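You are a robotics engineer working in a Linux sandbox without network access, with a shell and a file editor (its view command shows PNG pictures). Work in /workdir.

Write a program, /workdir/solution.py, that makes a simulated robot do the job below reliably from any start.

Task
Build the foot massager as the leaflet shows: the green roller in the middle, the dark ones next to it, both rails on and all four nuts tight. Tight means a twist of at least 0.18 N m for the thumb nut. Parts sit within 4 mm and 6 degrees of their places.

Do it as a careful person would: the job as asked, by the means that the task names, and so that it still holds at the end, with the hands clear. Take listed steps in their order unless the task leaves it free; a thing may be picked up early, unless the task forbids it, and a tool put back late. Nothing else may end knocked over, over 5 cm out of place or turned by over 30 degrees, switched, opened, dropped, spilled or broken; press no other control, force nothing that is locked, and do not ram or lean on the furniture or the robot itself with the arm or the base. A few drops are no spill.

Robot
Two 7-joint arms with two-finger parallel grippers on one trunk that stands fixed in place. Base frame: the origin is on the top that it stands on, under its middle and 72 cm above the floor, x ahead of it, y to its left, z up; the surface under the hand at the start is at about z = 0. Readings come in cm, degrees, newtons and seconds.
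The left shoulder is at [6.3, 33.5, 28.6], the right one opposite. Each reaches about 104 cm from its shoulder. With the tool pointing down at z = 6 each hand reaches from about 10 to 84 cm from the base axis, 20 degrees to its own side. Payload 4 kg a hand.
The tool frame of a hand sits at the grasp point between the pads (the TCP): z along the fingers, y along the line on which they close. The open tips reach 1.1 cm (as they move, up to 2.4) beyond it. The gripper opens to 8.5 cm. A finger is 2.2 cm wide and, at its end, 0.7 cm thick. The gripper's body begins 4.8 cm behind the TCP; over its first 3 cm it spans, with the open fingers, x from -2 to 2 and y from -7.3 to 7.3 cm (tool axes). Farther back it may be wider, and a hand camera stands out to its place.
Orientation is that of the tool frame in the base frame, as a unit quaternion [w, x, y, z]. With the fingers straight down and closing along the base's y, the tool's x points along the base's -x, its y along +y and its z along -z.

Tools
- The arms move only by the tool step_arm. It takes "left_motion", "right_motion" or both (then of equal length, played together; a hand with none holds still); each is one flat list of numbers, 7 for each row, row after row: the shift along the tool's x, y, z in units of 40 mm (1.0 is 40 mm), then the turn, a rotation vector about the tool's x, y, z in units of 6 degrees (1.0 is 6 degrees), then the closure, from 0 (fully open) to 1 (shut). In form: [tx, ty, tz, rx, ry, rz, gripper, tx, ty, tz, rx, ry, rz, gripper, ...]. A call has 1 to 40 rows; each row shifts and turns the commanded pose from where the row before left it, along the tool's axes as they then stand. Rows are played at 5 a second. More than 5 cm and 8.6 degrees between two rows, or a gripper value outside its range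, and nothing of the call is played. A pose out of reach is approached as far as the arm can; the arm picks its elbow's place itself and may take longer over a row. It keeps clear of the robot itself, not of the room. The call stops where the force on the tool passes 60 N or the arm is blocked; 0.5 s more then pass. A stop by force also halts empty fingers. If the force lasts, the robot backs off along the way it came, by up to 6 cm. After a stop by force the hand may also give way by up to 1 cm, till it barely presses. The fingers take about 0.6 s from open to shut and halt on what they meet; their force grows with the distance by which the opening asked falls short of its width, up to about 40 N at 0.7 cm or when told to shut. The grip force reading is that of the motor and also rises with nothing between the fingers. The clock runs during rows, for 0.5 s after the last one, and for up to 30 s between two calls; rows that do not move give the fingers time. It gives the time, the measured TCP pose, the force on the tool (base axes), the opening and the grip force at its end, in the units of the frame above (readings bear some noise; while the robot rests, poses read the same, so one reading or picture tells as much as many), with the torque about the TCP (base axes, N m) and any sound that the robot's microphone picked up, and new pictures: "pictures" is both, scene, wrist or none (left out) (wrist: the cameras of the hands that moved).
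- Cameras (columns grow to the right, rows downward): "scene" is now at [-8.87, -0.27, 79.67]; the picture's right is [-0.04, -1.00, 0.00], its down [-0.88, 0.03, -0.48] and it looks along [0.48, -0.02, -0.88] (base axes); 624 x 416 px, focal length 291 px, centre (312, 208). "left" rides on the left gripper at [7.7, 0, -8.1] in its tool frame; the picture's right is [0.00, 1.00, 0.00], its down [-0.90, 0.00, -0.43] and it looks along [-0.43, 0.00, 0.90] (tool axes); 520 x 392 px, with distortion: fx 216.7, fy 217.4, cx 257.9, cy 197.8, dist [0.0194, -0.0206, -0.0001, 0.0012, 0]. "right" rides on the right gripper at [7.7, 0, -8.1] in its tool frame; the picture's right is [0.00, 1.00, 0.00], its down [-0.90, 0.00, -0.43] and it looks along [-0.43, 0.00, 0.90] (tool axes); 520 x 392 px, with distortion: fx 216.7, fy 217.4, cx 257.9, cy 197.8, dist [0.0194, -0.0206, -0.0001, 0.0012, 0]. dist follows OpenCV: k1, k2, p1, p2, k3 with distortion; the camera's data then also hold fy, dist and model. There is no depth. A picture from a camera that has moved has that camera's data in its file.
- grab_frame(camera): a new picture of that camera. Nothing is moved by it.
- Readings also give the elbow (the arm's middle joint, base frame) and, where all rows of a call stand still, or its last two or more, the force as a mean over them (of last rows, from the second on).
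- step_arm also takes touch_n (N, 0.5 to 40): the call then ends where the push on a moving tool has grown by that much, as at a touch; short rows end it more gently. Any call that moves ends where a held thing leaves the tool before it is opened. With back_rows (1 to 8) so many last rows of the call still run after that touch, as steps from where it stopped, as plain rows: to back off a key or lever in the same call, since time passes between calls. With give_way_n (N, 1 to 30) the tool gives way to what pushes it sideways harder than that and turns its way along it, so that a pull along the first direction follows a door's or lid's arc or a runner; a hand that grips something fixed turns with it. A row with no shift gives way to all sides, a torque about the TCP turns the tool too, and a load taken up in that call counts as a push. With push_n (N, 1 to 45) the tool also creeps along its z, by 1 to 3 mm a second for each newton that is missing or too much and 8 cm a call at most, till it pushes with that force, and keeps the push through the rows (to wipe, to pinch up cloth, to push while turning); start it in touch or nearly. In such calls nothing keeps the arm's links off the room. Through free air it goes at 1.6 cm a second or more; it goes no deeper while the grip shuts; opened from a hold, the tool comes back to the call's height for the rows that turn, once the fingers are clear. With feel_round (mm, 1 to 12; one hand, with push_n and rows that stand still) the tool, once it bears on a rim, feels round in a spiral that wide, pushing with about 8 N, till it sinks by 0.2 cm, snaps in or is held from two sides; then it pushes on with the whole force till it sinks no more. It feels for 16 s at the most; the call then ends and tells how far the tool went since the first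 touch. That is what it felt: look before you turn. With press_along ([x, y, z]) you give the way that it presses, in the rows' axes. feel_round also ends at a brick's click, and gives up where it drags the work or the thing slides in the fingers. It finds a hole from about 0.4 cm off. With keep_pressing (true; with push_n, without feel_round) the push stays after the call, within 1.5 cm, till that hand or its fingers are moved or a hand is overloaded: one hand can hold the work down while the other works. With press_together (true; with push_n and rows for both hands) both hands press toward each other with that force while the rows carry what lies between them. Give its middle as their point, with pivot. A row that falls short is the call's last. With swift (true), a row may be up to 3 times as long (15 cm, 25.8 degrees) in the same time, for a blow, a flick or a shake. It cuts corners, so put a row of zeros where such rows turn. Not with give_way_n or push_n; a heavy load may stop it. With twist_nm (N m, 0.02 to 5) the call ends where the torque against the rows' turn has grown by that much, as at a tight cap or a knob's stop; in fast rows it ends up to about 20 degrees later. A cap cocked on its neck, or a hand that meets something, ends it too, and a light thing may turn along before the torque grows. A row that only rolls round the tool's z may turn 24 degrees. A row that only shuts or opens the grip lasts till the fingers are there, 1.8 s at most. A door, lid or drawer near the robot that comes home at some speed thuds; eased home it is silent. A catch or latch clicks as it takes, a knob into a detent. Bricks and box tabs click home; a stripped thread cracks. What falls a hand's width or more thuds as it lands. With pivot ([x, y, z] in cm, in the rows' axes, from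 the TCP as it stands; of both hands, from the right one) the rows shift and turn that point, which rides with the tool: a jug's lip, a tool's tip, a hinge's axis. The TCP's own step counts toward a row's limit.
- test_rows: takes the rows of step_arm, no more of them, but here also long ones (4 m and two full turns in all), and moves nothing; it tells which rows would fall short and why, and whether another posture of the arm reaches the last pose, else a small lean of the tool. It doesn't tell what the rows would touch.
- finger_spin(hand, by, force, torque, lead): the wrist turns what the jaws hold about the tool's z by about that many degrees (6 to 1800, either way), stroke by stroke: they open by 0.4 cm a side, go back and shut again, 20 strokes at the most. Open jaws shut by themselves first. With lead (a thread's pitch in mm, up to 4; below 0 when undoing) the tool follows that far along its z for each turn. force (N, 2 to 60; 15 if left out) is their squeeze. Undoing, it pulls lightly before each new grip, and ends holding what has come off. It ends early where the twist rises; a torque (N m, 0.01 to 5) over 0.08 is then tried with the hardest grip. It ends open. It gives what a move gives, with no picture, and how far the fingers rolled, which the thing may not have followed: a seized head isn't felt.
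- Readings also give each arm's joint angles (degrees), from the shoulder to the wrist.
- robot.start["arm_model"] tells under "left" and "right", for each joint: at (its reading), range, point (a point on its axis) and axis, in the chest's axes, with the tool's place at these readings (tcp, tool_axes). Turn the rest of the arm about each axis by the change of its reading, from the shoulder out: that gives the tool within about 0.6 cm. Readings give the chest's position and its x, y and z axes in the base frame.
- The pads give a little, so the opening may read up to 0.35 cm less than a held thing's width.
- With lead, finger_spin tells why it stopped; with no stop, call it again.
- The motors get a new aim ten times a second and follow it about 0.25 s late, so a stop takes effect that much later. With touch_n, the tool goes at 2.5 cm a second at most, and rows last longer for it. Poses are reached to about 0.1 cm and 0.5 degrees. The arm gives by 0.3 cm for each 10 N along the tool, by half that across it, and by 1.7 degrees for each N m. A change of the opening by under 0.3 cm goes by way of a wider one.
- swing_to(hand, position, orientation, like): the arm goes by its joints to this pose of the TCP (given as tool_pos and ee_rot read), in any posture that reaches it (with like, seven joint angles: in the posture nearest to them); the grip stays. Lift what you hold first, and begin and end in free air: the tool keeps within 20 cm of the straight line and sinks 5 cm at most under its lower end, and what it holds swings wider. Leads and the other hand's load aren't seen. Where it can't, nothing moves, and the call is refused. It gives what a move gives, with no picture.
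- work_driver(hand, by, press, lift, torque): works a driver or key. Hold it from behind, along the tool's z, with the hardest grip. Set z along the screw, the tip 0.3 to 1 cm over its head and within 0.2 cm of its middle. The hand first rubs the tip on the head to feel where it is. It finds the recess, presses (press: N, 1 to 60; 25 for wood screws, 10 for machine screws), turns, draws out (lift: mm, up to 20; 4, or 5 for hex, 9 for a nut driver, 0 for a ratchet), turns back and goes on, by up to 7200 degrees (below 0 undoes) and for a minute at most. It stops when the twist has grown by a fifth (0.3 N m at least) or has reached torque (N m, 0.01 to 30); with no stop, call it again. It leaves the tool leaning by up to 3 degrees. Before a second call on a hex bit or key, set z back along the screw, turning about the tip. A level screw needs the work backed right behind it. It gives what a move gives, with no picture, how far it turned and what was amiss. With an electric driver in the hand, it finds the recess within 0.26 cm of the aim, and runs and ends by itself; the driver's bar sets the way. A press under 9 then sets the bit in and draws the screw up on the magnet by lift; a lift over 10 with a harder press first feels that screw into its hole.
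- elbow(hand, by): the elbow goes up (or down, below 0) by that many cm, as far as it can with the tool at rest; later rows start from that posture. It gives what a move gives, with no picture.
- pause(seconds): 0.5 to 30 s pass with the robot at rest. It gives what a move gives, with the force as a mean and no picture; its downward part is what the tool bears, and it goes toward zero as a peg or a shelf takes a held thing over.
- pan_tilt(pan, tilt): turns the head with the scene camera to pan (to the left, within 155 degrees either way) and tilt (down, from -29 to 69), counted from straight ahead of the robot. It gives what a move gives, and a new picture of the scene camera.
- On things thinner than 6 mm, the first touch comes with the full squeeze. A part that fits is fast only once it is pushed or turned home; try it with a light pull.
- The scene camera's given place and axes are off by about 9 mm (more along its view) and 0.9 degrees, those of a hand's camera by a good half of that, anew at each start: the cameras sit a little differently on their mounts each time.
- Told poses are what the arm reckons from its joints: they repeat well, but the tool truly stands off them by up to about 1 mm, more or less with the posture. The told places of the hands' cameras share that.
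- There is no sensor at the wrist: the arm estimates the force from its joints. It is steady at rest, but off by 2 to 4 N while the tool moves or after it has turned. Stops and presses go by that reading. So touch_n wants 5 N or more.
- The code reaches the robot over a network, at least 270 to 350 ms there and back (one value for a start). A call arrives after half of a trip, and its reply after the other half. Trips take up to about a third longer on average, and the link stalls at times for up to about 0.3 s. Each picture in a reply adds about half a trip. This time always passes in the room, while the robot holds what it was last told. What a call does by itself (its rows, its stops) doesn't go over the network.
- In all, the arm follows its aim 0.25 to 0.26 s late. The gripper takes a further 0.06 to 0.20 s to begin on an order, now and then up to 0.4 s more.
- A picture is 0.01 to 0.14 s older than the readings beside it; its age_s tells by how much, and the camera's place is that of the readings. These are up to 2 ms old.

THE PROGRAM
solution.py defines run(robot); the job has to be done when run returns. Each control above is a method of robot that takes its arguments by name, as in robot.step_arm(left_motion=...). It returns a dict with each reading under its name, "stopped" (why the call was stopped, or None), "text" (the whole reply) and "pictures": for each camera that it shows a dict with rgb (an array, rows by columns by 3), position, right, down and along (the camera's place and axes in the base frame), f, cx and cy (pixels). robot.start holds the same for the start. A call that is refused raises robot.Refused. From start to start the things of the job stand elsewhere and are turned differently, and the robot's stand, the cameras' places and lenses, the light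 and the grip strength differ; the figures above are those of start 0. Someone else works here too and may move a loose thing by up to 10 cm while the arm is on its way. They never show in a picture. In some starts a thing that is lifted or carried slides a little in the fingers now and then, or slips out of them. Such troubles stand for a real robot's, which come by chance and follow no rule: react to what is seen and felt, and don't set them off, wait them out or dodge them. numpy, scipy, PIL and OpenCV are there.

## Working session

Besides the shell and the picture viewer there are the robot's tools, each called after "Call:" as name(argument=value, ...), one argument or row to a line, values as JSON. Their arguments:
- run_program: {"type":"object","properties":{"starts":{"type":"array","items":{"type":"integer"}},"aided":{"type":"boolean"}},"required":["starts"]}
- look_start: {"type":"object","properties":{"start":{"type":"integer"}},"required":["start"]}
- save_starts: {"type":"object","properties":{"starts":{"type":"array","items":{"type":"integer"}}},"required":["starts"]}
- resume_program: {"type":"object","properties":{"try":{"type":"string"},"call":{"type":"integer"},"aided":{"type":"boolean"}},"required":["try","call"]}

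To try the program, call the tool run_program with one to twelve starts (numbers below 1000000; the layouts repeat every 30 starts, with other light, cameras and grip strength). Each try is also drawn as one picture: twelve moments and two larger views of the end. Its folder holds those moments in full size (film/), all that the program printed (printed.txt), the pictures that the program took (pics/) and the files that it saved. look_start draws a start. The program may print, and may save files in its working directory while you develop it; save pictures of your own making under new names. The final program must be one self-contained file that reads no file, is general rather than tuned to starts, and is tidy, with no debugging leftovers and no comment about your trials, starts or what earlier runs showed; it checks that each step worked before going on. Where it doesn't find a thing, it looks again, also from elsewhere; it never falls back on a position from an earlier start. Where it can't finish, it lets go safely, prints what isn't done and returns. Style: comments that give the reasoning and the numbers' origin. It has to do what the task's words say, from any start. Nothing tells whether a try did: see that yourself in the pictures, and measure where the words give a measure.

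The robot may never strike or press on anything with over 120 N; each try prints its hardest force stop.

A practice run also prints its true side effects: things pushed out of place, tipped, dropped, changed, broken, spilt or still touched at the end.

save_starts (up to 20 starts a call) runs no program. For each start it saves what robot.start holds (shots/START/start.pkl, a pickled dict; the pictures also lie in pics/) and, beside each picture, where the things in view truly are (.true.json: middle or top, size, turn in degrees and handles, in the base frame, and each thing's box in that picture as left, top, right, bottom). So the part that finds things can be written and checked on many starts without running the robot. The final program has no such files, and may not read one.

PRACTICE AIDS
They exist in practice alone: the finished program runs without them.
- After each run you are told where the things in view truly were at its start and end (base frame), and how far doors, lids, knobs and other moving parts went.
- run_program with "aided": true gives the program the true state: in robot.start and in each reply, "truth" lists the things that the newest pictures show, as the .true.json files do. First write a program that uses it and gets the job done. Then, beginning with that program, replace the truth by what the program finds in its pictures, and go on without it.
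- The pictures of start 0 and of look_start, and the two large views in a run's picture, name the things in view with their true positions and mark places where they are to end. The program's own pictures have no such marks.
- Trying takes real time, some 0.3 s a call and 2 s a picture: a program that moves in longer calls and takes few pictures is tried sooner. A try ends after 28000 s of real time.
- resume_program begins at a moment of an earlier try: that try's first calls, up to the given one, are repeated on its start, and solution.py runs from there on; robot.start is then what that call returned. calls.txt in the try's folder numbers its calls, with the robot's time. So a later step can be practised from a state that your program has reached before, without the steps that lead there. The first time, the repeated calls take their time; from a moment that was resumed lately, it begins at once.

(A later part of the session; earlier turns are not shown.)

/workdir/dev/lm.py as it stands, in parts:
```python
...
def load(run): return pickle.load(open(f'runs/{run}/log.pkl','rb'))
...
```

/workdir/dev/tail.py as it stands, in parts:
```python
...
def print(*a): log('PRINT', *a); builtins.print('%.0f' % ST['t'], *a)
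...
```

```bash
cd /workdir && sed -n 1,330p src/g_job.py
```

```text
# ---------------------------------------------------------------- the job

ROLLERS = {0: 'jade', -1: 'ribbed', 1: 'ribbed', -2: 'toothed', 2: 'toothed'}    # by slot, as on the leaflet
STUDS = list(itertools.product((-1, 1), (-1, 1)))                                # (end, side)
WIDTHS = {'jade': 3.4, 'ribbed': 3.4, 'toothed': 3.4, 'rail': 2., 'nut': 2.55}
TORQUE = .3                # N m: well over the 0.18 asked for, and half of what the fingers can turn


class Mishap(Exception):
    """An attempt failed in a way that another attempt may mend."""


def grasps(kind, part):
    """Ways to grip a part, as (cost, the tool's pose, the tool's pose in the part's axes, opening).
    `depth` is how far the tips reach past the part's middle, `spare` how much wider they come open."""
    if kind == 'nut':
        pitches = range(-24, 25, 6) if slant(part) < 5 else range(-90, 91, 6)
        options = [{spin: 0 for spin in range(0, 360, 15)}, {0: 0}, {0: 0},
                   {a: .08 * abs(a) + bool(a) for a in pitches}, {.3: 0, 0: .7}, {1.5: 0, .8: .6}]
    elif kind == 'rail':
        # 2.8 from the middle, the inner finger will pass between two rollers.
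        options = [{0: 0, 180: 0}, {0: 0, -6: .7, 6: .7, -12: 2, 12: 2}, {2.8: 0, -2.8: 1.5, 0: 2, 5: 2.5},
                   {a: .1 * abs(a) for a in range(-12, 13, 4)}, {.3: 0, .1: .7, -.1: 2}, {1.6: 0, .9: .5}]
    else:
        options = [{0: 0, 180: 0}, {a: 0 for a in range(-32, 33, 8)}, {x: .25 * abs(x) for x in range(-2, 5)},
                   {a: .1 * abs(a) for a in range(-15, 16, 5)}, {.9: 0, .5: .8}, {1.4: 0, .8: .5}]
    ways = []
    for choice in itertools.product(*(option.items() for option in options)):
        (spin, roll, offset, pitch, depth, spare), costs = zip(*choice)
        grip = pose(x=offset, ry=pitch) @ DOWN @ pose(z=depth - tip(WIDTHS[kind]))
        tool = part @ pose(rz=spin) @ pose(rx=roll) @ grip
        lean = 180 - slant(tool)
        if lean < 65:
            ways.append((sum(costs) + .04 * lean, tool, grip, WIDTHS[kind] + spare))
    return sorted(ways, key=lambda way: way[0])


class Job:
    def __init__(self, robot):
        self.robot = robot
        self.arms = [Arm(name, robot.start) for name in ('left', 'right')]
        self.frame = self.leaflet = None
        self.trays = {}
        self.middle = np.array([37., 0.])          # of the work; until it is seen, straight ahead
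        self.loose = {kind: [] for kind in WIDTHS}
        self.slots, self.rails, self.nuts = [], [], []     # what is on the frame so far

    # ------------------------------------------------------------ moving

    def play(self, rows, look=False, **options):
        """Plays each arm's rows, together. Returns why they stopped (or None) and the pictures."""
        count = max(map(len, rows.values()))
        rows = {arm: own + [arm.still()] * (count - len(own)) for arm, own in rows.items()}
        for first in range(0, count, 40):
            motions = {arm.name + '_motion': [float(v) for row in own[first:first + 40] for v in row]
                       for arm, own in rows.items()}
            pictures = 'wrist' if look and first + 40 >= count else 'none'
            reply = self.robot.step_arm(**motions, **options, pictures=pictures)
            short = any('out of reach' in key for key in reply)
            stopped = reply['stopped'] or ('out of reach' if short else None)
            if stopped:
                break
        views = []
        for arm in rows:
            arm.read(reply)
            if arm.name in reply.get('pictures', {}):
                views.append(View(reply['pictures'][arm.name], arm.opening, arm.mount))
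                arm.T = views[-1].tool                  # so that the next move is relative to what it shows
            elif stopped or 'push_n' in options or norm(six(inv(arm.T) @ arm.measured)) > 1:
                arm.T = arm.measured
            if arm.load and arm.opening < WIDTHS[arm.load] - 1.2:
                lost, arm.load = arm.load, None
                raise Mishap(f'the {lost} slipped out of the fingers')
        return stopped, views

    def move(self, arm, *goals, look=False, step=4.5):
        stopped, views = self.play({arm: arm.rows(goals, min(step, 3) if arm.load else step)}, look)
        if stopped:
            raise Mishap(f'the {arm.name} arm stopped: {stopped}')
        return views[0] if look else None

    def feel(self, arm, goal, step=.5, force=6):
        """Goes to the goal unless something is in the way. Returns how far short it ended."""
        stopped, _ = self.play({arm: arm.rows([goal], step)[:-1]}, touch_n=force)
        return norm(arm.measured[:3, 3] - goal[:3, 3]) if stopped else 0.

    def set_fingers(self, arm, width):
        arm.width = width
        if width:
            arm.load = None
        self.play({arm: [arm.still()]})

    def look(self, arm):
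        return self.play({arm: [arm.still()]}, True)[1][0]

    def travel(self, arm, goal, look=False):
        """Up, across as low as is clear, and down to the goal."""
        self.make_room(arm, goal[1, 3])
        points, blocks = arm.points(), self.obstacles()
        floor = STUD_TOP + .3                           # what is carried low has not far to fall
        ends = [raised(T, max(0, floor - apply(T, points)[:, 2].min())) for T in (arm.T, goal)]
        best = None
        for lift, back in ((.8, 0), (2.5, 0), (2.5, 6), (6, 0), (6, 6), (6, 12), (12, 0), (12, 12), (20, 6)):
            way = [raised(T, lift if T[2, 3] < 20 else 0) for T in ends]
            if back:                                    # draw back from the leaflet before turning
                way[1:1] = [pose(x=-back * (T[0, 3] > self.middle[0] - 6)) @ T for T in way]
            poses = [T for a, b in zip(way, way[1:]) for T in arm.path(a, b, 3)]
            gap = min(clearance(apply(T, points), blocks) for T in poses)
            if best is None or gap > best[0]:
                best = gap, way
            if gap > .9:
                break
        return self.move(arm, *best[1], goal, look=look)

    def rest_pose(self, arm, busy_y=None):
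        y = arm.side * self.middle[1] + 30
        if busy_y is not None:
            y = max(y, arm.side * busy_y + 28)
        return hand_at(min(self.middle[0], 34 if y > 45 else 99), arm.side * y, 30)

    def make_room(self, arm, y):
        """Takes the other hand out of the way of work at y."""
        other = self.arms[arm is self.arms[0]]
        rest = self.rest_pose(other, y)
        if other.T[2, 3] < 25 or other.side * (other.T[1, 3] - rest[1, 3]) < -3:
            self.move(other, raised(other.T, max(0, 18 - other.T[2, 3])), rest)

    def look_from(self, poses):
        """Takes both hands to these poses, high over the table, and returns their pictures."""
        rows = {arm: arm.rows([raised(arm.T, max(0, 20 - arm.T[2, 3])), T]) for arm, T in zip(self.arms, poses)}
        stopped, views = self.play(rows, True)
        if stopped:                                     # one arm that falls short stops the other too
            for arm, T in zip(self.arms, poses):
                self.straighten(arm, T)
            views = [self.look(arm) for arm in self.arms]
        return views

    def straighten(self, arm, T):
        """Swings the arm to T in its plain posture, elbow up, from which all the work is in reach."""
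        like = [-arm.side * heading(arm.wrist(T)), 10, 0, 100, 0, 70, -arm.side * arm.roll(T)]
        orientation = np.roll(Rotation.from_matrix(T[:3, :3]).as_quat(), 1)
        try:
            arm.read(self.robot.swing_to(hand=arm.name, position=T[:3, 3].tolist(), orientation=orientation.tolist(),
                                         like=[float(a) for a in like]))
            arm.T = arm.measured
        except self.robot.Refused:
            self.play({arm: arm.rows([T])})

    # ------------------------------------------------------------ what is where

    def slot_pose(self, slot):
        return self.frame @ pose(slot * PITCH, 0, AXLE_Z, rz=90)

    def rail_pose(self, side):
        return self.frame @ pose(0, side * STUD_Y, RAIL_Z)

    def nut_pose(self, stud):
        return self.frame @ pose(stud[0] * STUD_X, stud[1] * STUD_Y, NUT_Z)

    def mounted(self):
        return ([(ROLLERS[slot], self.slot_pose(slot)) for slot in self.slots]
                + [('rail', self.rail_pose(side)) for side in self.rails]
                + [('nut', self.nut_pose(stud)) for stud in self.nuts])

    def missing(self, kind):
        total = {'jade': 1, 'nut': 4}.get(kind, 2)
        return total - sum(other == kind for other, _ in self.mounted())

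    def obstacles(self, but=None):
        parts = self.mounted() + [(kind, T) for kind, known in self.loose.items() for T in known if T is not but]
        blocks = STANDS + frame_blocks(self.frame) + [b for part in parts for b in part_blocks(*part)]
        blocks += [b for side, T in self.trays.items() for b in tray_blocks(T, side)]
        return blocks + (leaflet_blocks(self.leaflet) if self.leaflet is not None else [])

    def floors(self):
        return ([block(pose(), (-99, 99, -99, 99, -9, 0))]
                + [block(T, (-14.5, 14.5, -13, 13, -9, .5)) for T in self.trays.values()])

    def hide_leaflet(self, view):
        """Its drawings show the very parts that are looked for."""
        if self.leaflet is not None:
            sheet = apply(self.leaflet @ pose(ry=27), lattice((0, 0, -21, 21, 0, 30), 2))
            ahead = sheet[apply(inv(view.camera), sheet)[:, 2] > 5]
            if len(ahead) > 2:
                view.hide(ahead)

    def fit_frame(self, views, prior, sigma):
        for view in views:
            for slot in self.slots:
                view.hide(apply(prior @ inv(self.frame) @ self.slot_pose(slot), part_points('jade')[:-8]), 1)
        return fit(Frame(self.rails, self.nuts), prior, sigma, views)

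    def search_frame(self, views):
        """Finds the frame anywhere in these pictures."""
        for _, T in candidates('frame', views, 2, shape=Frame(self.rails, self.nuts)):
            T = T @ pose(z=-WALL_TOP)
            # Its two ends are alike; keep the way round that the slots and sides are numbered by.
            if T[:3, 0] @ (self.frame[:3, 0] if self.frame is not None else [0, -1, 0]) < 0:
                T = T @ pose(rz=180)
            T, share = fit(Frame(self.rails, self.nuts), T, [.6, .6, .3, .3, .3, 2], views)
            if share > .6:
                self.frame = levelled(T)
                return True
        return False

    def outlooks(self):
        """Pairs of poses that show the whole table between them, the most telling first."""
        x, y = self.middle
        for ahead, aside, facing in ((0, 30, 0), (-14, 17, 0), (-3, 45, -50), (0, 16, 0), (-14, 48, 0), (-6, 30, 90)):
            yield [hand_at(x + ahead, y + arm.side * aside, 30, arm.side * facing) for arm in self.arms]

    def get_bearings(self):
        """Finds the frame, the trays and the leaflet, and calibrates both cameras on the frame."""
        for poses in self.outlooks():
            views = self.look_from(poses)
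            if self.search_frame(views):
                break
        else:
            raise Mishap('the frame is not to be seen')
        self.frame[2, 3] = 0
        self.middle[1] = self.frame[1, 3]
        for arm in self.arms:
            if abs(arm.joints[2]) > 60 or arm.joints[1] < -25:
                self.straighten(arm, self.rest_pose(arm))
        for arm, far in zip(self.arms, views[:]):
            self.calibrate_camera(arm, far)
        views = self.look_from(next(self.outlooks()))
        for score, T in candidates('tray', views, 2):
            if score > .3:
                self.trays[np.sign(T[1, 3] - self.frame[1, 3])] = T @ pose(z=-.5)
        if self.trays:
            self.middle = np.mean([T[:2, 3] for T in self.trays.values()], 0) * [1, 0] + [3, self.middle[1]]
        score, T = candidates('leaflet', views, 1)[0]
        self.leaflet = T @ pose(x=-1) if score > .7 else None
        self.search_parts(views)

    def calibrate_camera(self, arm, far):
        """Three close pictures with the wrist turned, and a far one, tell the camera's true place."""
        x, y = self.frame[:2, 3]
        bearing = heading(arm.wrist(hand_at(x, y, 0)))
        for _ in range(3):
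            views = [far]
            for roll, z, aside in ((110, 17, 5), (20, 12, -3), (-70, 16, -4)):
                T = hand_at(x, y + aside * arm.side, z, bearing - roll * arm.side) @ pose(x=-3)
                self.make_room(arm, T[1, 3])
                views.append(self.move(arm, T, look=True))
            T, share = calibrate(views, self.frame)
            if share > .65:
                self.frame = levelled(T)
                return
            arm.mount[:] = 0
            views = self.look_from(next(self.outlooks()))
            self.search_frame(views)
            far = views[self.arms.index(arm)]
        raise Mishap(f'the {arm.name} camera could not be calibrated')

    def search_parts(self, views, z=None):
        """Adds the loose parts that these pictures show and that are not known yet."""
        for view in views:
            self.hide_leaflet(view)
            for kind, T in self.mounted():
                if z is None or kind == 'nut':
                    view.hide(apply(T, part_points(kind)))
        for kind, known in self.loose.items():
            if len(known) < self.missing(kind):
                for score, T in candidates(kind, views, self.missing(kind) + 2, z):
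                    taken = known + [other for name, other in self.mounted() if name == kind]
                    if score < .45 or len(known) == self.missing(kind) or any(
                            norm(T[:2, 3] - other[:2, 3]) < 1.5 for other in taken):
                        continue
                    sigma = {'rail': [1, .4, .6, 12, 4, 1.5], 'nut': [.3, .3, .3, 3, 3, 0]}
                    T, share = fit(SHAPES[kind], raised(T, -.7 * (kind == 'nut')),
                                   sigma.get(kind, [.5, .4, .5, 0, 5, 3]), views, 2)
                    if share > .52 and colour_share(kind, T, views) > .5:
                        known.append(T)

    def survey(self, kind):
        """Looks the table over afresh, from more places until a part of that kind is found."""
        self.loose = {name: [] for name in WIDTHS}
        for number, poses in enumerate(self.outlooks()):
            views = self.look_from(poses)
            if number == 0:
                self.search_frame(views)
            self.search_parts(views)
            if self.loose[kind]:
                return
        raise Mishap(f'no loose {kind} is to be seen')

    def see_frame(self, arm, view):
        """Fits the frame in a close picture; moves that follow are then free of the arm's own error."""
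        T, share = self.fit_frame([view], self.frame, [.25, .25, .12, .15, .15, .6])
        if share > .55:
            self.frame = levelled(T)
            return True
        other = self.arms[arm is self.arms[0]]
        views = [self.move(arm, raised(arm.T, 26 - arm.T[2, 3]), look=True), self.look(other)]
        if not self.search_frame(views):
            raise Mishap('the frame is not where it was')
        return False

    # ------------------------------------------------------------ picking up

    def goals(self, kind, place):
        """The poses that a part may have at its place, each with a cost."""
        if kind == 'nut':                               # the stud is seen best from across its rail
            return [(abs(np.cos(np.radians(a))), self.nut_pose(place) @ pose(rz=a)) for a in range(0, 360, 15)]
        T = self.rail_pose(place) if kind == 'rail' else self.slot_pose(place)
        return [(0, T), (0, T @ pose(rz=180))]

    def best_goal(self, arm, kind, grip, places):
        """The easiest (cost, place, part's pose) for this grip, or None if the arm can't get there."""
        best = None
        for place in places:
            if kind == 'nut' and not self.can_turn(arm, place):
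                continue
            for cost, T in self.goals(kind, place):
                tool = T @ grip
                cost += abs(arm.roll(tool)) / 150 + .02 * abs(T[1, 3] - arm.shoulder[1])
                if (best is None or cost < best[0]) and arm.reaches(tool) and arm.reaches(raised(tool, 4)):
                    if self.leaflet is None or clearance(apply(tool, hand_points(OPEN)),
                                                         leaflet_blocks(self.leaflet)) > 1:
                        best = cost, place, T
        return best

    def can_turn(self, arm, stud):
        x, y, z = self.nut_pose(stud)[:3, 3]
        return NEAREST + .3 < norm(arm.wrist(hand_at(x, y, z + 2))) < FARTHEST - 1

    def plan(self, kind, part, places, arms):
```

```bash
cd /workdir && sed -n 330,700p src/g_job.py
```

```text
    def plan(self, kind, part, places, arms):
        """The best (cost, arm, tool's pose, grip, opening) with which to take this part to a place."""
        blocks, floors = self.obstacles(but=part), self.floors()
        best, onward = (np.inf,), {}
        for cost, tool, grip, opening in grasps(kind, part):
            if cost > best[0]:
                break
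            extra = {}
            for arm in arms:
                if arm.reaches(tool) and arm.reaches(tool @ pose(z=-6)):
                    key = arm, grip.round(2).tobytes()
                    if key not in onward:
                        onward[key] = self.best_goal(arm, kind, grip, places)
                    crossing = max(0, arm.side * (self.middle[1] - part[1, 3]) - 10)
                    extra[arm] = (abs(arm.roll(tool)) / 150 + .12 * crossing
                                  + (onward[key][0] if onward[key] else 12))
            if extra and cost + min(extra.values()) < best[0]:
                arm = min(extra, key=extra.get)
                points = apply(tool, hand_points(opening, WIDTHS[kind]))
                # Half a centimetre covers the errors of sight and arm; the floor's height is known better.
                gap = min(clearance(points, blocks), clearance(points, floors) + .4)
                cost += extra[arm] + 6 * max(0, .5 - gap) + 40 * max(0, .1 - gap)
                if cost < best[0]:
                    best = cost, arm, tool, grip, opening
        if len(best) == 1:
            raise Mishap(f'the {kind} is out of reach')
        return best

    def pick(self, kind, places):
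        """Takes up a loose part of that kind and returns the arm that holds it."""
        if not self.loose[kind]:
            self.survey(kind)
        known = self.loose[kind]
        plans = [self.plan(kind, T, places, self.arms) for T in known]
        index = int(np.argmin([plan[0] for plan in plans]))
        _, arm, tool, grip, opening = plans[index]

        # A first look from the side gives the part's height and tilt.
        facing = facing_and_lean(tool)[0]
        above = hand_at(*known[index][:2, 3], max(16, known[index][2, 3] + 13), facing) @ pose(x=-3)
        aside = min((above @ pose(y=s * 8) for s in (-1, 1)),
                    key=lambda T: norm(T[:2, 3] - self.frame[:2, 3]))
        arm.width = 6.5
        views = [self.travel(arm, aside, look=True)]
        for _ in range(4):
            arm.width = opening
            views.append(self.move(arm, tool @ pose(z=-6.5), look=True))
            part = fit_loose(kind, known[index], views)
            if part is None or colour_share(kind, part, views[-1:]) < .35:
                raise Mishap(f'the {kind} is no longer where it was')
            known[index] = part
            _, _, tool, grip, opening = self.plan(kind, part, places, [arm])
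            off = six(inv(arm.T) @ tool @ pose(z=-6.5))
            if norm(off[:3]) < 1.5 and norm(off[3:]) < 20:
                break
        arm.width = opening
        self.move(arm, tool @ pose(z=-4))
        short = self.feel(arm, tool, force=8)
        if short > .5:
            raise Mishap(f'the fingers met something on their way to the {kind}')
        if short:
            self.move(arm, arm.T @ pose(z=-.15))
        grip = grip @ inv(tool) @ arm.T
        self.set_fingers(arm, 0)
        if not -.25 < arm.opening - WIDTHS[kind] < .3:
            raise Mishap(f'the fingers did not close on the {kind}')
        del known[index]
        arm.load, arm.grip = kind, grip
        self.move(arm, raised(arm.T, 2.5), step=1)
        return arm

    def see_load(self, arm, view):
        """Measures how the part lies in the fingers. The pads fix it sideways; it can slide and tip."""
        kind, prior = arm.load, view.tool @ inv(arm.grip)
        if kind == 'nut':
            guesses = [(pose(), [.2, .08, .06, .3, .3, 0], 0), (pose(), [.4, .08, .4, .3, 15, 0], .08)]
        else:
            guesses = [(pose(), [.25, .08, .15, .2, 1.2, .4], 0), (pose(), [1.2, .08, .6, .2, 7, .4], .05)]
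        T, share = best_fit(kind, prior, [view], guesses)
        if share < .45:
            raise Mishap(f'the {kind} does not lie in the fingers as it should')
        arm.grip = inv(T) @ view.tool
        view.hide(apply(T, part_points(kind)), 2)

    def line_up(self, arm, place, hover):
        """Brings the load to `hover` from its place and measures both in one picture.
        Returns the pose that the load is to have there."""
        for _ in range(5):
            found = self.best_goal(arm, arm.load, arm.grip, [place])
            if found is None:
                raise Mishap(f'the {arm.load} cannot be put in place with this grip')
            on_frame = inv(self.frame) @ found[2]
            tool = self.frame @ hover @ on_frame @ arm.grip
            near = norm(six(inv(arm.T) @ tool)) < 8
            view = self.move(arm, tool, look=True) if near else self.travel(arm, tool, look=True)
            self.see_load(arm, view)
            if self.see_frame(arm, view):
                off = six(inv(arm.T) @ self.frame @ hover @ on_frame @ arm.grip)
                if norm(off[:3]) < .7 and norm(off[3:]) < 2.5:
                    return self.frame @ on_frame
        raise Mishap(f'the {arm.load} could not be lined up')

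    def height_over(self, arm, goal):
        """How far the load is above its goal."""
        return (arm.T @ inv(arm.grip))[2, 3] - goal[2, 3]

    def let_go(self, arm, spare=1.2):
        self.set_fingers(arm, WIDTHS[arm.load] + spare)
        self.move(arm, arm.T @ pose(z=-4), step=1.5)

    def put_down(self, arm):
        """Lays the load down on a free spot, level, where either hand can take it again."""
        kind, blocks = arm.load, self.obstacles()
        self.move(arm, raised(arm.T, 3), step=1.5)
        now = arm.T @ inv(arm.grip)
        rest = {'rail': .45, 'nut': .9}.get(kind, 1.7)
        hand, part = hand_points(WIDTHS[kind] + 2), part_points(kind)
        x0, y0 = self.middle
        spots = [(x, y, a) for x in np.arange(13, x0 + 10, 2) for y in np.arange(y0 - 44, y0 + 45, 2)
                 for a in range(0, 360, 30)]
        for x, y, a in sorted(spots, key=lambda s: np.hypot(s[0] - now[0, 3], s[1] - now[1, 3])
                              + abs(wrap(s[2] - heading(now[:, 0]))) / 30):
            on_tray = any(abs(apply(inv(T), [x, y, 0]))[:2].max() < 13 for T in self.trays.values())
            T = pose(x, y, rest + .5 * on_tray, rz=a)
            plumb = hand_at(x, y, 3, heading(arm.wrist(hand_at(x, y, 3))))
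            if (arm.reaches(T @ arm.grip) and arm.reaches(plumb) and clearance(apply(T, part), blocks) > 1.5
                    and clearance(apply(T @ arm.grip, hand), blocks) > .7):
                self.travel(arm, raised(T @ arm.grip, 2))
                self.feel(arm, raised(T @ arm.grip, -.3))
                self.let_go(arm, 2)
                self.loose[kind].append(T)
                return
        raise Mishap(f'there is no free spot for the {kind}')

    # ------------------------------------------------------------ the steps of the leaflet

    def mount_roller(self, kind):
        free = [slot for slot, name in ROLLERS.items() if name == kind and slot not in self.slots]
        arm = self.pick(kind, free)
        slot = (self.best_goal(arm, kind, arm.grip, free) or (0, free[0]))[1]
        # It has 0.1 of room at each end, so after a miss try that much to either side.
        for nudge in (0, 0, .12, -.12, .22, -.22):
            goal = self.line_up(arm, slot, pose(z=5.2)) @ pose(x=nudge)
            self.move(arm, raised(goal, 3) @ arm.grip, step=1)
            self.feel(arm, raised(goal, -.3) @ arm.grip)
            if self.height_over(arm, goal) < .35:
                break
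            self.move(arm, raised(arm.T, 5.2 - self.height_over(arm, goal)), step=1)
        else:
            raise Mishap(f'the {kind} roller does not go into its slot')
        self.shove(arm, 1)
        self.let_go(arm)
        self.slots.append(slot)

    def shove(self, arm, side):
        """Slides the gripped roller away from the wall on that side. A roller reaches as high as
        the rails, and one that is off centre by its 0.1 of play would hold the rail up."""
        self.move(arm, pose(*self.frame[:3, 1] * -side * .25, ) @ raised(arm.T, .05))

    def shove_rollers(self, side):
        grip = DOWN @ pose(z=.9 - tip(3.4))
        ways = [(arm, flip) for arm in self.arms for flip in (pose(), pose(rz=180))]
        for slot in sorted(self.slots):
            def cost(way):
                tool = self.slot_pose(slot) @ way[1] @ grip
                return 999 * (not way[0].reaches(tool)) + norm(six(inv(way[0].T) @ tool))
            arm, flip = min(ways, key=cost)
            arm.width = 4.7
            while not self.see_frame(arm, self.travel(arm, raised(self.slot_pose(slot), 6) @ flip @ grip, True)):
                pass
            self.move(arm, raised(self.slot_pose(slot), 3) @ flip @ grip)
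            if self.feel(arm, self.slot_pose(slot) @ flip @ grip, force=8) > .5:
                raise Mishap('the fingers met something beside a roller')
            self.set_fingers(arm, 0)
            self.shove(arm, side)
            self.set_fingers(arm, 4.6)
            self.move(arm, raised(arm.T, 4), step=1.5)

    def mount_rail(self, side):
        arm = self.pick('rail', [side])
        # Its holes are only 0.12 wider than the studs, so after a miss try round about.
        for dx, dy in ((0, 0), (0, 0), (.1, 0), (-.1, 0), (0, .1), (0, -.1), (.15, .15), (-.15, -.15)):
            # Look from beside the wall, which the rail would hide from right above.
            goal = self.line_up(arm, side, pose(0, -2.6 * side, 3)) @ pose(dx, dy)
            self.move(arm, raised(goal, 3) @ arm.grip, raised(goal, 2.5) @ arm.grip, step=1)
            self.feel(arm, raised(goal, 1.2) @ arm.grip, .3)
            # A stud under one end tips the rail in the fingers before any force is felt.
            self.see_load(arm, self.look(arm))
            holes = apply(arm.T @ inv(arm.grip), [[-STUD_X, 0, -.45], [STUD_X, 0, -.45]])
            if holes[:, 2].max() - self.frame[2, 3] < STUD_TOP - .35:
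                break
            self.move(arm, raised(arm.T, 2), step=1)
        else:
            raise Mishap('the rail does not go onto its studs')
        outward = pose(*self.frame[:3, 1] * side * .06)
        self.feel(arm, outward @ raised(arm.T, -.25 - self.height_over(arm, goal)), .3)
        self.let_go(arm, .9)
        self.rails.append(side)
        return arm

    def rail_is_seated(self, arm, side):
        flip = min((pose(), pose(rz=180)), key=lambda f: abs(arm.roll(self.rail_pose(side) @ f @ DOWN)))
        arm.width = OPEN
        views = [self.travel(arm, self.frame @ pose(y=side * aside) @ inv(self.frame) @ self.rail_pose(side)
                             @ flip @ pose(-3, 0, 9) @ DOWN, True) for aside in (-7, 3)]
        T, share = fit(SHAPES['rail'], self.rail_pose(side), [.2, .2, .4, 6, 2, .4], views)
        off = six(inv(self.rail_pose(side)) @ T)
        return share > .5 and abs(off[2]) < .27 and abs(off[4]) < 1.5

    def mount_nut(self):
        free = [stud for stud in STUDS if stud not in self.nuts]
        # A stud that only one arm can work at goes first, while there is still a choice of nuts.
        free = [stud for stud in free if not all(self.can_turn(arm, stud) for arm in self.arms)] or free
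        arm = self.pick('nut', free)
        stud = (self.best_goal(arm, 'nut', arm.grip, free) or (0, free[0]))[1]
        for dx, dy in ((0, 0), (.15, 0), (-.15, 0), (.3, 0), (-.3, 0), (0, .15), (0, -.15)):
            goal = self.line_up(arm, stud, pose(z=2.2)) @ pose(dx, dy)
            self.move(arm, raised(goal, 1.6) @ arm.grip, step=1)
            self.feel(arm, raised(goal, .2) @ arm.grip, .25)
            # The thread starts 0.6 above the tight place; on the stud's tip the nut would be at 1.2.
            if self.height_over(arm, goal) < .9:
                break
            self.move(arm, raised(arm.T, 1), step=1)
        else:
            raise Mishap('the nut does not go onto its stud')
        x, y, z = (arm.T @ inv(arm.grip))[:3, 3]
        self.nuts.append(stud)
        facing = facing_and_lean(arm.T)[0]
        plumb = hand_at(x, y, z + tip(2.55) - .3, facing)
        if slant(arm.T) < 177 or norm(plumb[:2, 3] - arm.T[:2, 3]) > .15:
            self.set_fingers(arm, 3.8)
            self.move(arm, plumb, step=1)
        arm.load = None
        self.tighten(arm, stud)

    def tighten(self, arm, stud):
        # The thread's pitch is 1 mm and the nut has 6.2 turns to go; the last ones are turned with care.
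        for by, limit in ((1700, {}), (1200, {'torque': TORQUE}), (700, {'torque': TORQUE})):
            reply = self.robot.finger_spin(hand=arm.name, by=by, lead=1., **limit)
            arm.read(reply)
            arm.T, arm.width = arm.measured, min(OPEN, arm.opening)
            if limit and 'torque' in (reply['stopped'] or ''):
                break
        else:
            raise Mishap('the nut turns without getting tight')
        self.move(arm, raised(arm.T, 4), step=1.5)

    def attempt(self, step, *arguments):
        """Does a step, and after a mishap clears up, looks again and starts it over."""
        for _ in range(6):
            try:
                return step(*arguments)
            except Mishap as mishap:
                print(f'Trying again: {mishap}.')
                self.clear_up()
                self.loose = {name: [] for name in WIDTHS}
        raise Mishap('the same step failed six times')

    def clear_up(self):
        """Leaves both hands empty, open and above the work."""
        for arm in self.arms:
            try:
                if arm.load:
                    self.put_down(arm)
            except Mishap as mishap:
                print(f'While clearing up: {mishap}.')
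            if arm.T[2, 3] < 15 and not arm.load:
                self.set_fingers(arm, min(OPEN, max(arm.opening + 1, 3)))
                self.play({arm: arm.rows([arm.T @ pose(z=-5)], 1.5)})

    def build(self):
        self.get_bearings()
        for kind in ROLLERS.values():
            self.attempt(self.mount_roller, kind)
        for side in (1, -1):
            if side < 0:
                self.attempt(self.shove_rollers, side)
            arm = self.attempt(self.mount_rail, side)
            for _ in range(3):
                if self.attempt(self.rail_is_seated, arm, side):
                    break
                self.attempt(self.shove_rollers, side)
            else:
                raise Mishap('a rail does not lie flat on its wall')
        for _ in STUDS:
            self.attempt(self.mount_nut)


def run(robot):
    job = Job(robot)
    try:
        job.build()
        print('The foot massager is built.')
    except Mishap as mishap:
        print(f'Not finished: {mishap}.')
        job.clear_up()
    job.look_from([job.rest_pose(arm) for arm in job.arms])
```

```bash
cd /workdir && python - <<'E'
import pickle,numpy as np
np.set_printoptions(precision=2,suppress=True,linewidth=200)
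for s in (0,28):
    d=pickle.load(open(f'shots/{s}/start.pkl','rb'))
    print(s,[k for k in d.keys()])
    for h in ('left','right'):
        m=d['arm_model'][h]
        print(h, d[h+'_joint angles'], d[h+'_elbow'], d[h+'_tool_pos'])
        print(m)
E
grep -v "CALL step_arm" runs/015_start28/log.txt | grep -n "swing\|straighten\|PRINT\|REFUSED" | cut -c1-420 | head -30; cat layouts.txt | head -40
```

```text
0 ['stopped', 'text', 'clock', 'left_tool_pos', 'left_ee_rot', 'left_contact_force', 'left_ft_torque', 'left_gripper_width', 'left_finger_force', 'left_joint angles', 'left_elbow', 'right_tool_pos', 'right_ee_rot', 'right_contact_force', 'right_ft_torque', 'right_gripper_width', 'right_finger_force', 'right_joint angles', 'right_elbow', 'chest position', 'chest axes', 'head pan, tilt', 'pictures', 'arm_model']
left [31.3, 22.6, 64.0, 91.4, -20.6, 78.9, -145.1] [20.71, 25.1, 67.2] [46.34, 42.27, 30.06]
{'at': [31.3, 22.56, 64.0, 91.41, -20.59, 78.93, -145.09], 'range': [[-175.0, 175.0], [-126.0, 126.0], [-175.0, 175.0], [2.0, 145.0], [-175.0, 175.0], [-117.0, 117.0], [-175.0, 175.0]], 'point': [[6.0, 33.0, -12.83], [6.28, 33.46, 0.0], [13.51, 29.81, 19.43], [20.71, 25.1, 38.64], [37.79, 36.31, 34.44], [46.32, 42.25, 32.42], [46.35, 42.25, 15.67]], 'axis': [[0.0, 0.0, -1.0], [0.5195, 0.8545, 0.0], [0.3279, -0.1994, 0.9235], [-0.4814, 0.8058, 0.3449], [0.8045, 0.5624, -0.1909], [-0.573, 0.8196, -0.0003], [0.0011, 0.0004, -1.0]], 'slides': [False, False, False, False, False, False, False], 'tcp': [46.37, 42.25, 1.47], 'tool_axes': [[-1.0, -0.0008, -0.0011], [-0.0008, 1.0, 0.0004], [0.0011, 0.0004, -1.0]]}
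right [15.6, 25.5, -26.4, 81.6, 11.5, 75.5, 137.3] [23.39, -28.81, 66.71] [45.37, -7.61, 27.97]
{'at': [15.63, 25.53, -26.43, 81.63, 11.46, 75.47, 137.33], 'range': [[-175.0, 175.0], [-126.0, 126.0], [-175.0, 175.0], [2.0, 145.0], [-175.0, 175.0], [-117.0, 117.0], [-175.0, 175.0]], 'point': [[6.0, -33.0, -12.83], [6.14, -33.52, 0.0], [15.05, -31.69, 18.99], [23.38, -28.77, 38.09], [37.81, -14.61, 33.0], [45.34, -7.64, 30.34], [45.34, -7.63, 13.6]], 'axis': [[0.0, 0.0, 1.0], [-0.2694, 0.963, 0.0], [-0.415, -0.1161, -0.9024], [-0.628, 0.7542, 0.1918], [-0.7117, -0.6563, 0.2505], [-0.678, 0.7351, -0.0006], [-0.0008, 0.0001, 1.0]], 'slides': [False, False, False, False, False, False, False], 'tcp': [45.35, -7.63, -0.61], 'tool_axes': [[-1.0, -0.0003, -0.0008], [-0.0003, 1.0, -0.0001], [0.0008, -0.0001, -1.0]]}
28 ['stopped', 'text', 'clock', 'left_tool_pos', 'left_ee_rot', 'left_contact_force', 'left_ft_torque', 'left_gripper_width', 'left_finger_force', 'left_joint angles', 'left_elbow', 'right_tool_pos', 'right_ee_rot', 'right_contact_force', 'right_ft_torque', 'right_gripper_width', 'right_finger_force', 'right_joint angles', 'right_elbow', 'chest position', 'chest axes', 'head pan, tilt', 'pictures', 'arm_model']
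left [122.5, -39.6, 76.0, 90.0, 38.8, 98.7, 136.5] [21.0, 54.7, 61.39] [43.24, 33.02, 35.66]
{'at': [122.49, -39.61, 76.01, 90.01, 38.82, 98.75, 136.54], 'range': [[-175.0, 175.0], [-126.0, 126.0], [-175.0, 175.0], [2.0, 145.0], [-175.0, 175.0], [-117.0, 117.0], [-175.0, 175.0]], 'point': [[6.0, 33.0, -12.83], [6.45, 32.71, 0.0], [14.2, 43.68, 16.21], [21.01, 54.68, 32.81], [35.6, 40.22, 36.41], [43.2, 33.02, 38.05], [43.22, 33.0, 21.3]], 'axis': [[0.0, 0.0, -1.0], [0.8435, -0.5371, 0.0], [0.3425, 0.5378, 0.7704], [0.6054, 0.5007, -0.6187], [0.7184, -0.6784, 0.1539], [0.6864, 0.7272, 0.0008], [0.0019, -0.0007, -1.0]], 'slides': [False, False, False, False, False, False, False], 'tcp': [43.25, 32.99, 7.1], 'tool_axes': [[-1.0, -0.0019, -0.0019], [-0.0019, 1.0, -0.0007], [0.0019, -0.0007, -1.0]]}
right [0.6, 19.9, -35.4, 89.3, 11.8, 74.6, 142.5] [20.01, -33.5, 68.3] [43.64, -14.5, 29.09]
{'at': [0.57, 19.9, -35.42, 89.32, 11.81, 74.58, 142.5], 'range': [[-175.0, 175.0], [-126.0, 126.0], [-175.0, 175.0], [2.0, 145.0], [-175.0, 175.0], [-117.0, 117.0], [-175.0, 175.0]], 'point': [[6.0, -33.0, -12.83], [6.01, -33.54, 0.0], [13.17, -34.1, 19.79], [19.98, -33.52, 39.69], [35.56, -20.76, 34.27], [43.65, -14.53, 31.45], [43.63, -14.52, 14.71]], 'axis': [[0.0, 0.0, 1.0], [-0.0099, 1.0, 0.0], [-0.3403, -0.0034, -0.9403], [-0.553, 0.8095, 0.1972], [-0.7645, -0.5871, 0.2661], [-0.6091, 0.7931, 0.0], [0.0002, 0.0001, 1.0]], 'slides': [False, False, False, False, False, False, False], 'tcp': [43.63, -14.52, 0.5], 'tool_axes': [[-1.0, -0.0005, 0.0002], [-0.0005, 1.0, -0.0001], [-0.0002, -0.0001, -1.0]]}
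3:   1    6.0   > straighten [ left <37.00 30.59 30.00 f0.0 l0>] real 7 cpu 3
4:   2   13.9    CALL swing_to {'hand': 'left', 'position': [37.0, 30.591014338114043, 30.0], 'orientation': [6.123233995736766e-17, 1.0, 0.0, 0.0], 'like': [5.412913514323189, 10.0, 0.0, 100.0, 0.0, 70.0, -5.412913514323179]} None {} [37.0, 30.57, 29.98] [96.3, -1.7, 92.8, 107.9, 1.6, 72.1, -4.0] 8.51
78:  82  252.0  PRINT Trying again: the left arm stopped: out of reach.
81:  84  257.4   PRINT While clearing up: the left arm stopped: out of reach.
107: 109  320.7  PRINT Trying again: the left arm stopped: out of reach.
115: 119  338.1  PRINT Trying again: the left arm stopped: out of reach.
123: 129  355.0  PRINT Trying again: the left arm stopped: out of reach.
131: 139  372.2  PRINT Trying again: the left arm stopped: out of reach.
139: 149  389.1  PRINT Trying again: the left arm stopped: out of reach.
147: 159  406.5  PRINT Trying again: the left arm stopped: out of reach.
150: 161  409.7  PRINT Not finished: the same step failed six times.
== 0 [46.34, 42.27, 30.06] [45.37, -7.61, 27.97] [-2.2, 61.3] [-0.02, -0.01, 28.57] 290.8 216.7
    massager frame [36.3, 3.3, 3.5] [27.0, 16.6, 6.9] -86.0 0 [0.0, 6.9]
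    ribbed roller  [40.0, 39.4, 2.9] [3.4, 16.2, 3.4] -90.0 0 [1.2, 4.6]
    toothed roller [40.0, 33.2, 2.9] [3.4, 16.2, 3.4] -90.0 0 [1.2, 4.6]
    ribbed roller  [40.0, 27.0, 2.9] [3.4, 16.2, 3.4] -90.0 0 [1.2, 4.6]
    cover rail     [36.0, 46.5, 2.2] [27.0, 2.0, 0.9] 0.0 0 [1.7, 2.6]
    toothed roller [40.0, -17.0, 2.9] [3.4, 16.2, 3.4] -90.0 0 [1.2, 4.6]
    jade roller    [40.0, -23.2, 2.9] [3.4, 16.2, 3.4] -90.0 0 [1.2, 4.6]
    cover rail     [34.5, -40.5, 1.5] [27.0, 2.0, 0.9] -22.0 5 [0.0, 3.0]
    thumb nut      [26.0, 28.0, 1.4] [2.6, 2.6, 1.8] -90.0 0 [0.5, 2.3]
    thumb nut      [26.0, 36.0, 1.4] [2.6, 2.6, 1.8] -90.0 0 [0.5, 2.3]
    thumb nut      [26.0, -18.0, 1.4] [2.6, 2.6, 1.8] -90.0 0 [0.5, 2.3]
    thumb nut      [26.8, -23.6, 1.4] [2.6, 2.6, 1.8] -131.0 0 [0.5, 2.3]
    foot massager  [60.9, 5.0, 13.3] [42.0, 19.3, 26.5] -90.0 0 [0.0, 26.5]
== 1 [53.0, 32.59, 28.52] [36.21, -10.16, 35.54] [0.1, 58.2] [-0.02, -0.0, 28.58] 267.1 216.7
    massager frame [28.1, -0.1, 3.5] [27.0, 16.6, 6.9] -88.0 0 [0.0, 6.9]
    ribbed roller  [35.0, 34.4, 2.9] [3.4, 16.2, 3.4] -90.0 0 [1.2, 4.6]
    toothed roller [35.0, 28.2, 2.9] [3.4, 16.2, 3.4] -90.0 0 [1.2, 4.6]
    ribbed roller  [35.0, 22.0, 2.9] [3.4, 16.2, 3.4] -90.0 0 [1.2, 4.6]
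    cover rail     [31.0, 41.5, 2.2] [27.0, 2.0, 0.9] 0.0 0 [1.7, 2.6]
    toothed roller [35.0, -22.0, 2.9] [3.4, 16.2, 3.4] -90.0 0 [1.2, 4.6]
    jade roller    [35.0, -28.2, 2.9] [3.4, 16.2, 3.4] -90.0 0 [1.2, 4.6]
    cover rail     [37.6, -44.0, 1.5] [27.0, 2.0, 0.9] -113.0 3 [0.5, 2.6]
    thumb nut      [21.0, 23.0, 1.4] [2.6, 2.6, 1.8] -90.0 0 [0.5, 2.3]
    thumb nut      [21.0, 31.0, 1.4] [2.6, 2.6, 1.8] -90.0 0 [0.5, 2.3]
    thumb nut      [19.6, -16.8, 1.1] [2.6, 2.6, 1.8] 124.0 52 [-0.8, 3.0]
    thumb nut      [19.9, -36.0, 1.4] [2.6, 2.6, 1.8] -16.0 0 [0.5, 2.3]
== 2 [44.22, 12.6, 24.94] [44.86, -30.66, 29.52] [-8.7, 59.2] [0.0, -0.01, 28.56] 247.7 216.7
    massager frame [28.5, -10.0, 3.5] [27.0, 16.6, 6.9] -90.0 0 [0.0, 6.9]
    ribbed roller  [35.0, 24.4, 2.9] [3.4, 16.2, 3.4] -90.0 0 [1.2, 4.6]
    toothed roller [35.0, 18.2, 2.9] [3.4, 16.2, 3.4] -90.0 0 [1.2, 4.6]
    ribbed roller  [35.0, 12.0, 2.9] [3.4, 16.2, 3.4] -90.0 0 [1.2, 4.6]
    cover rail     [31.0, 31.5, 2.2] [27.0, 2.0, 0.9] 0.0 0 [1.7, 2.6]
    toothed roller [35.0, -32.0, 2.9] [3.4, 16.2, 3.4] -90.0 0 [1.2, 4.6]
    jade roller    [43.9, -42.4, 2.7] [3.4, 16.2, 3.4] -45.0 8 [0.2, 5.2]
    cover rail     [31.0, -51.5, 2.2] [27.0, 2.0, 0.9] 0.0 0 [1.7, 2.6]
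    thumb nut      [21.0, 13.0, 1.4] [2.6, 2.6, 1.8] -90.0 0 [0.5, 2.3]
    thumb nut      [21.0, 21.0, 1.4] [2.6, 2.6, 1.8] -90.0 0 [0.5, 2.3]
    thumb nut      [24.8, -26.8, 0.9] [2.6, 2.6, 1.8] -72.0 0 [0.0, 1.8]
    thumb nut      [24.3, -44.3, 1.4] [2.6, 2.6, 1.8] -176.0 0 [0.5, 2.3]
```

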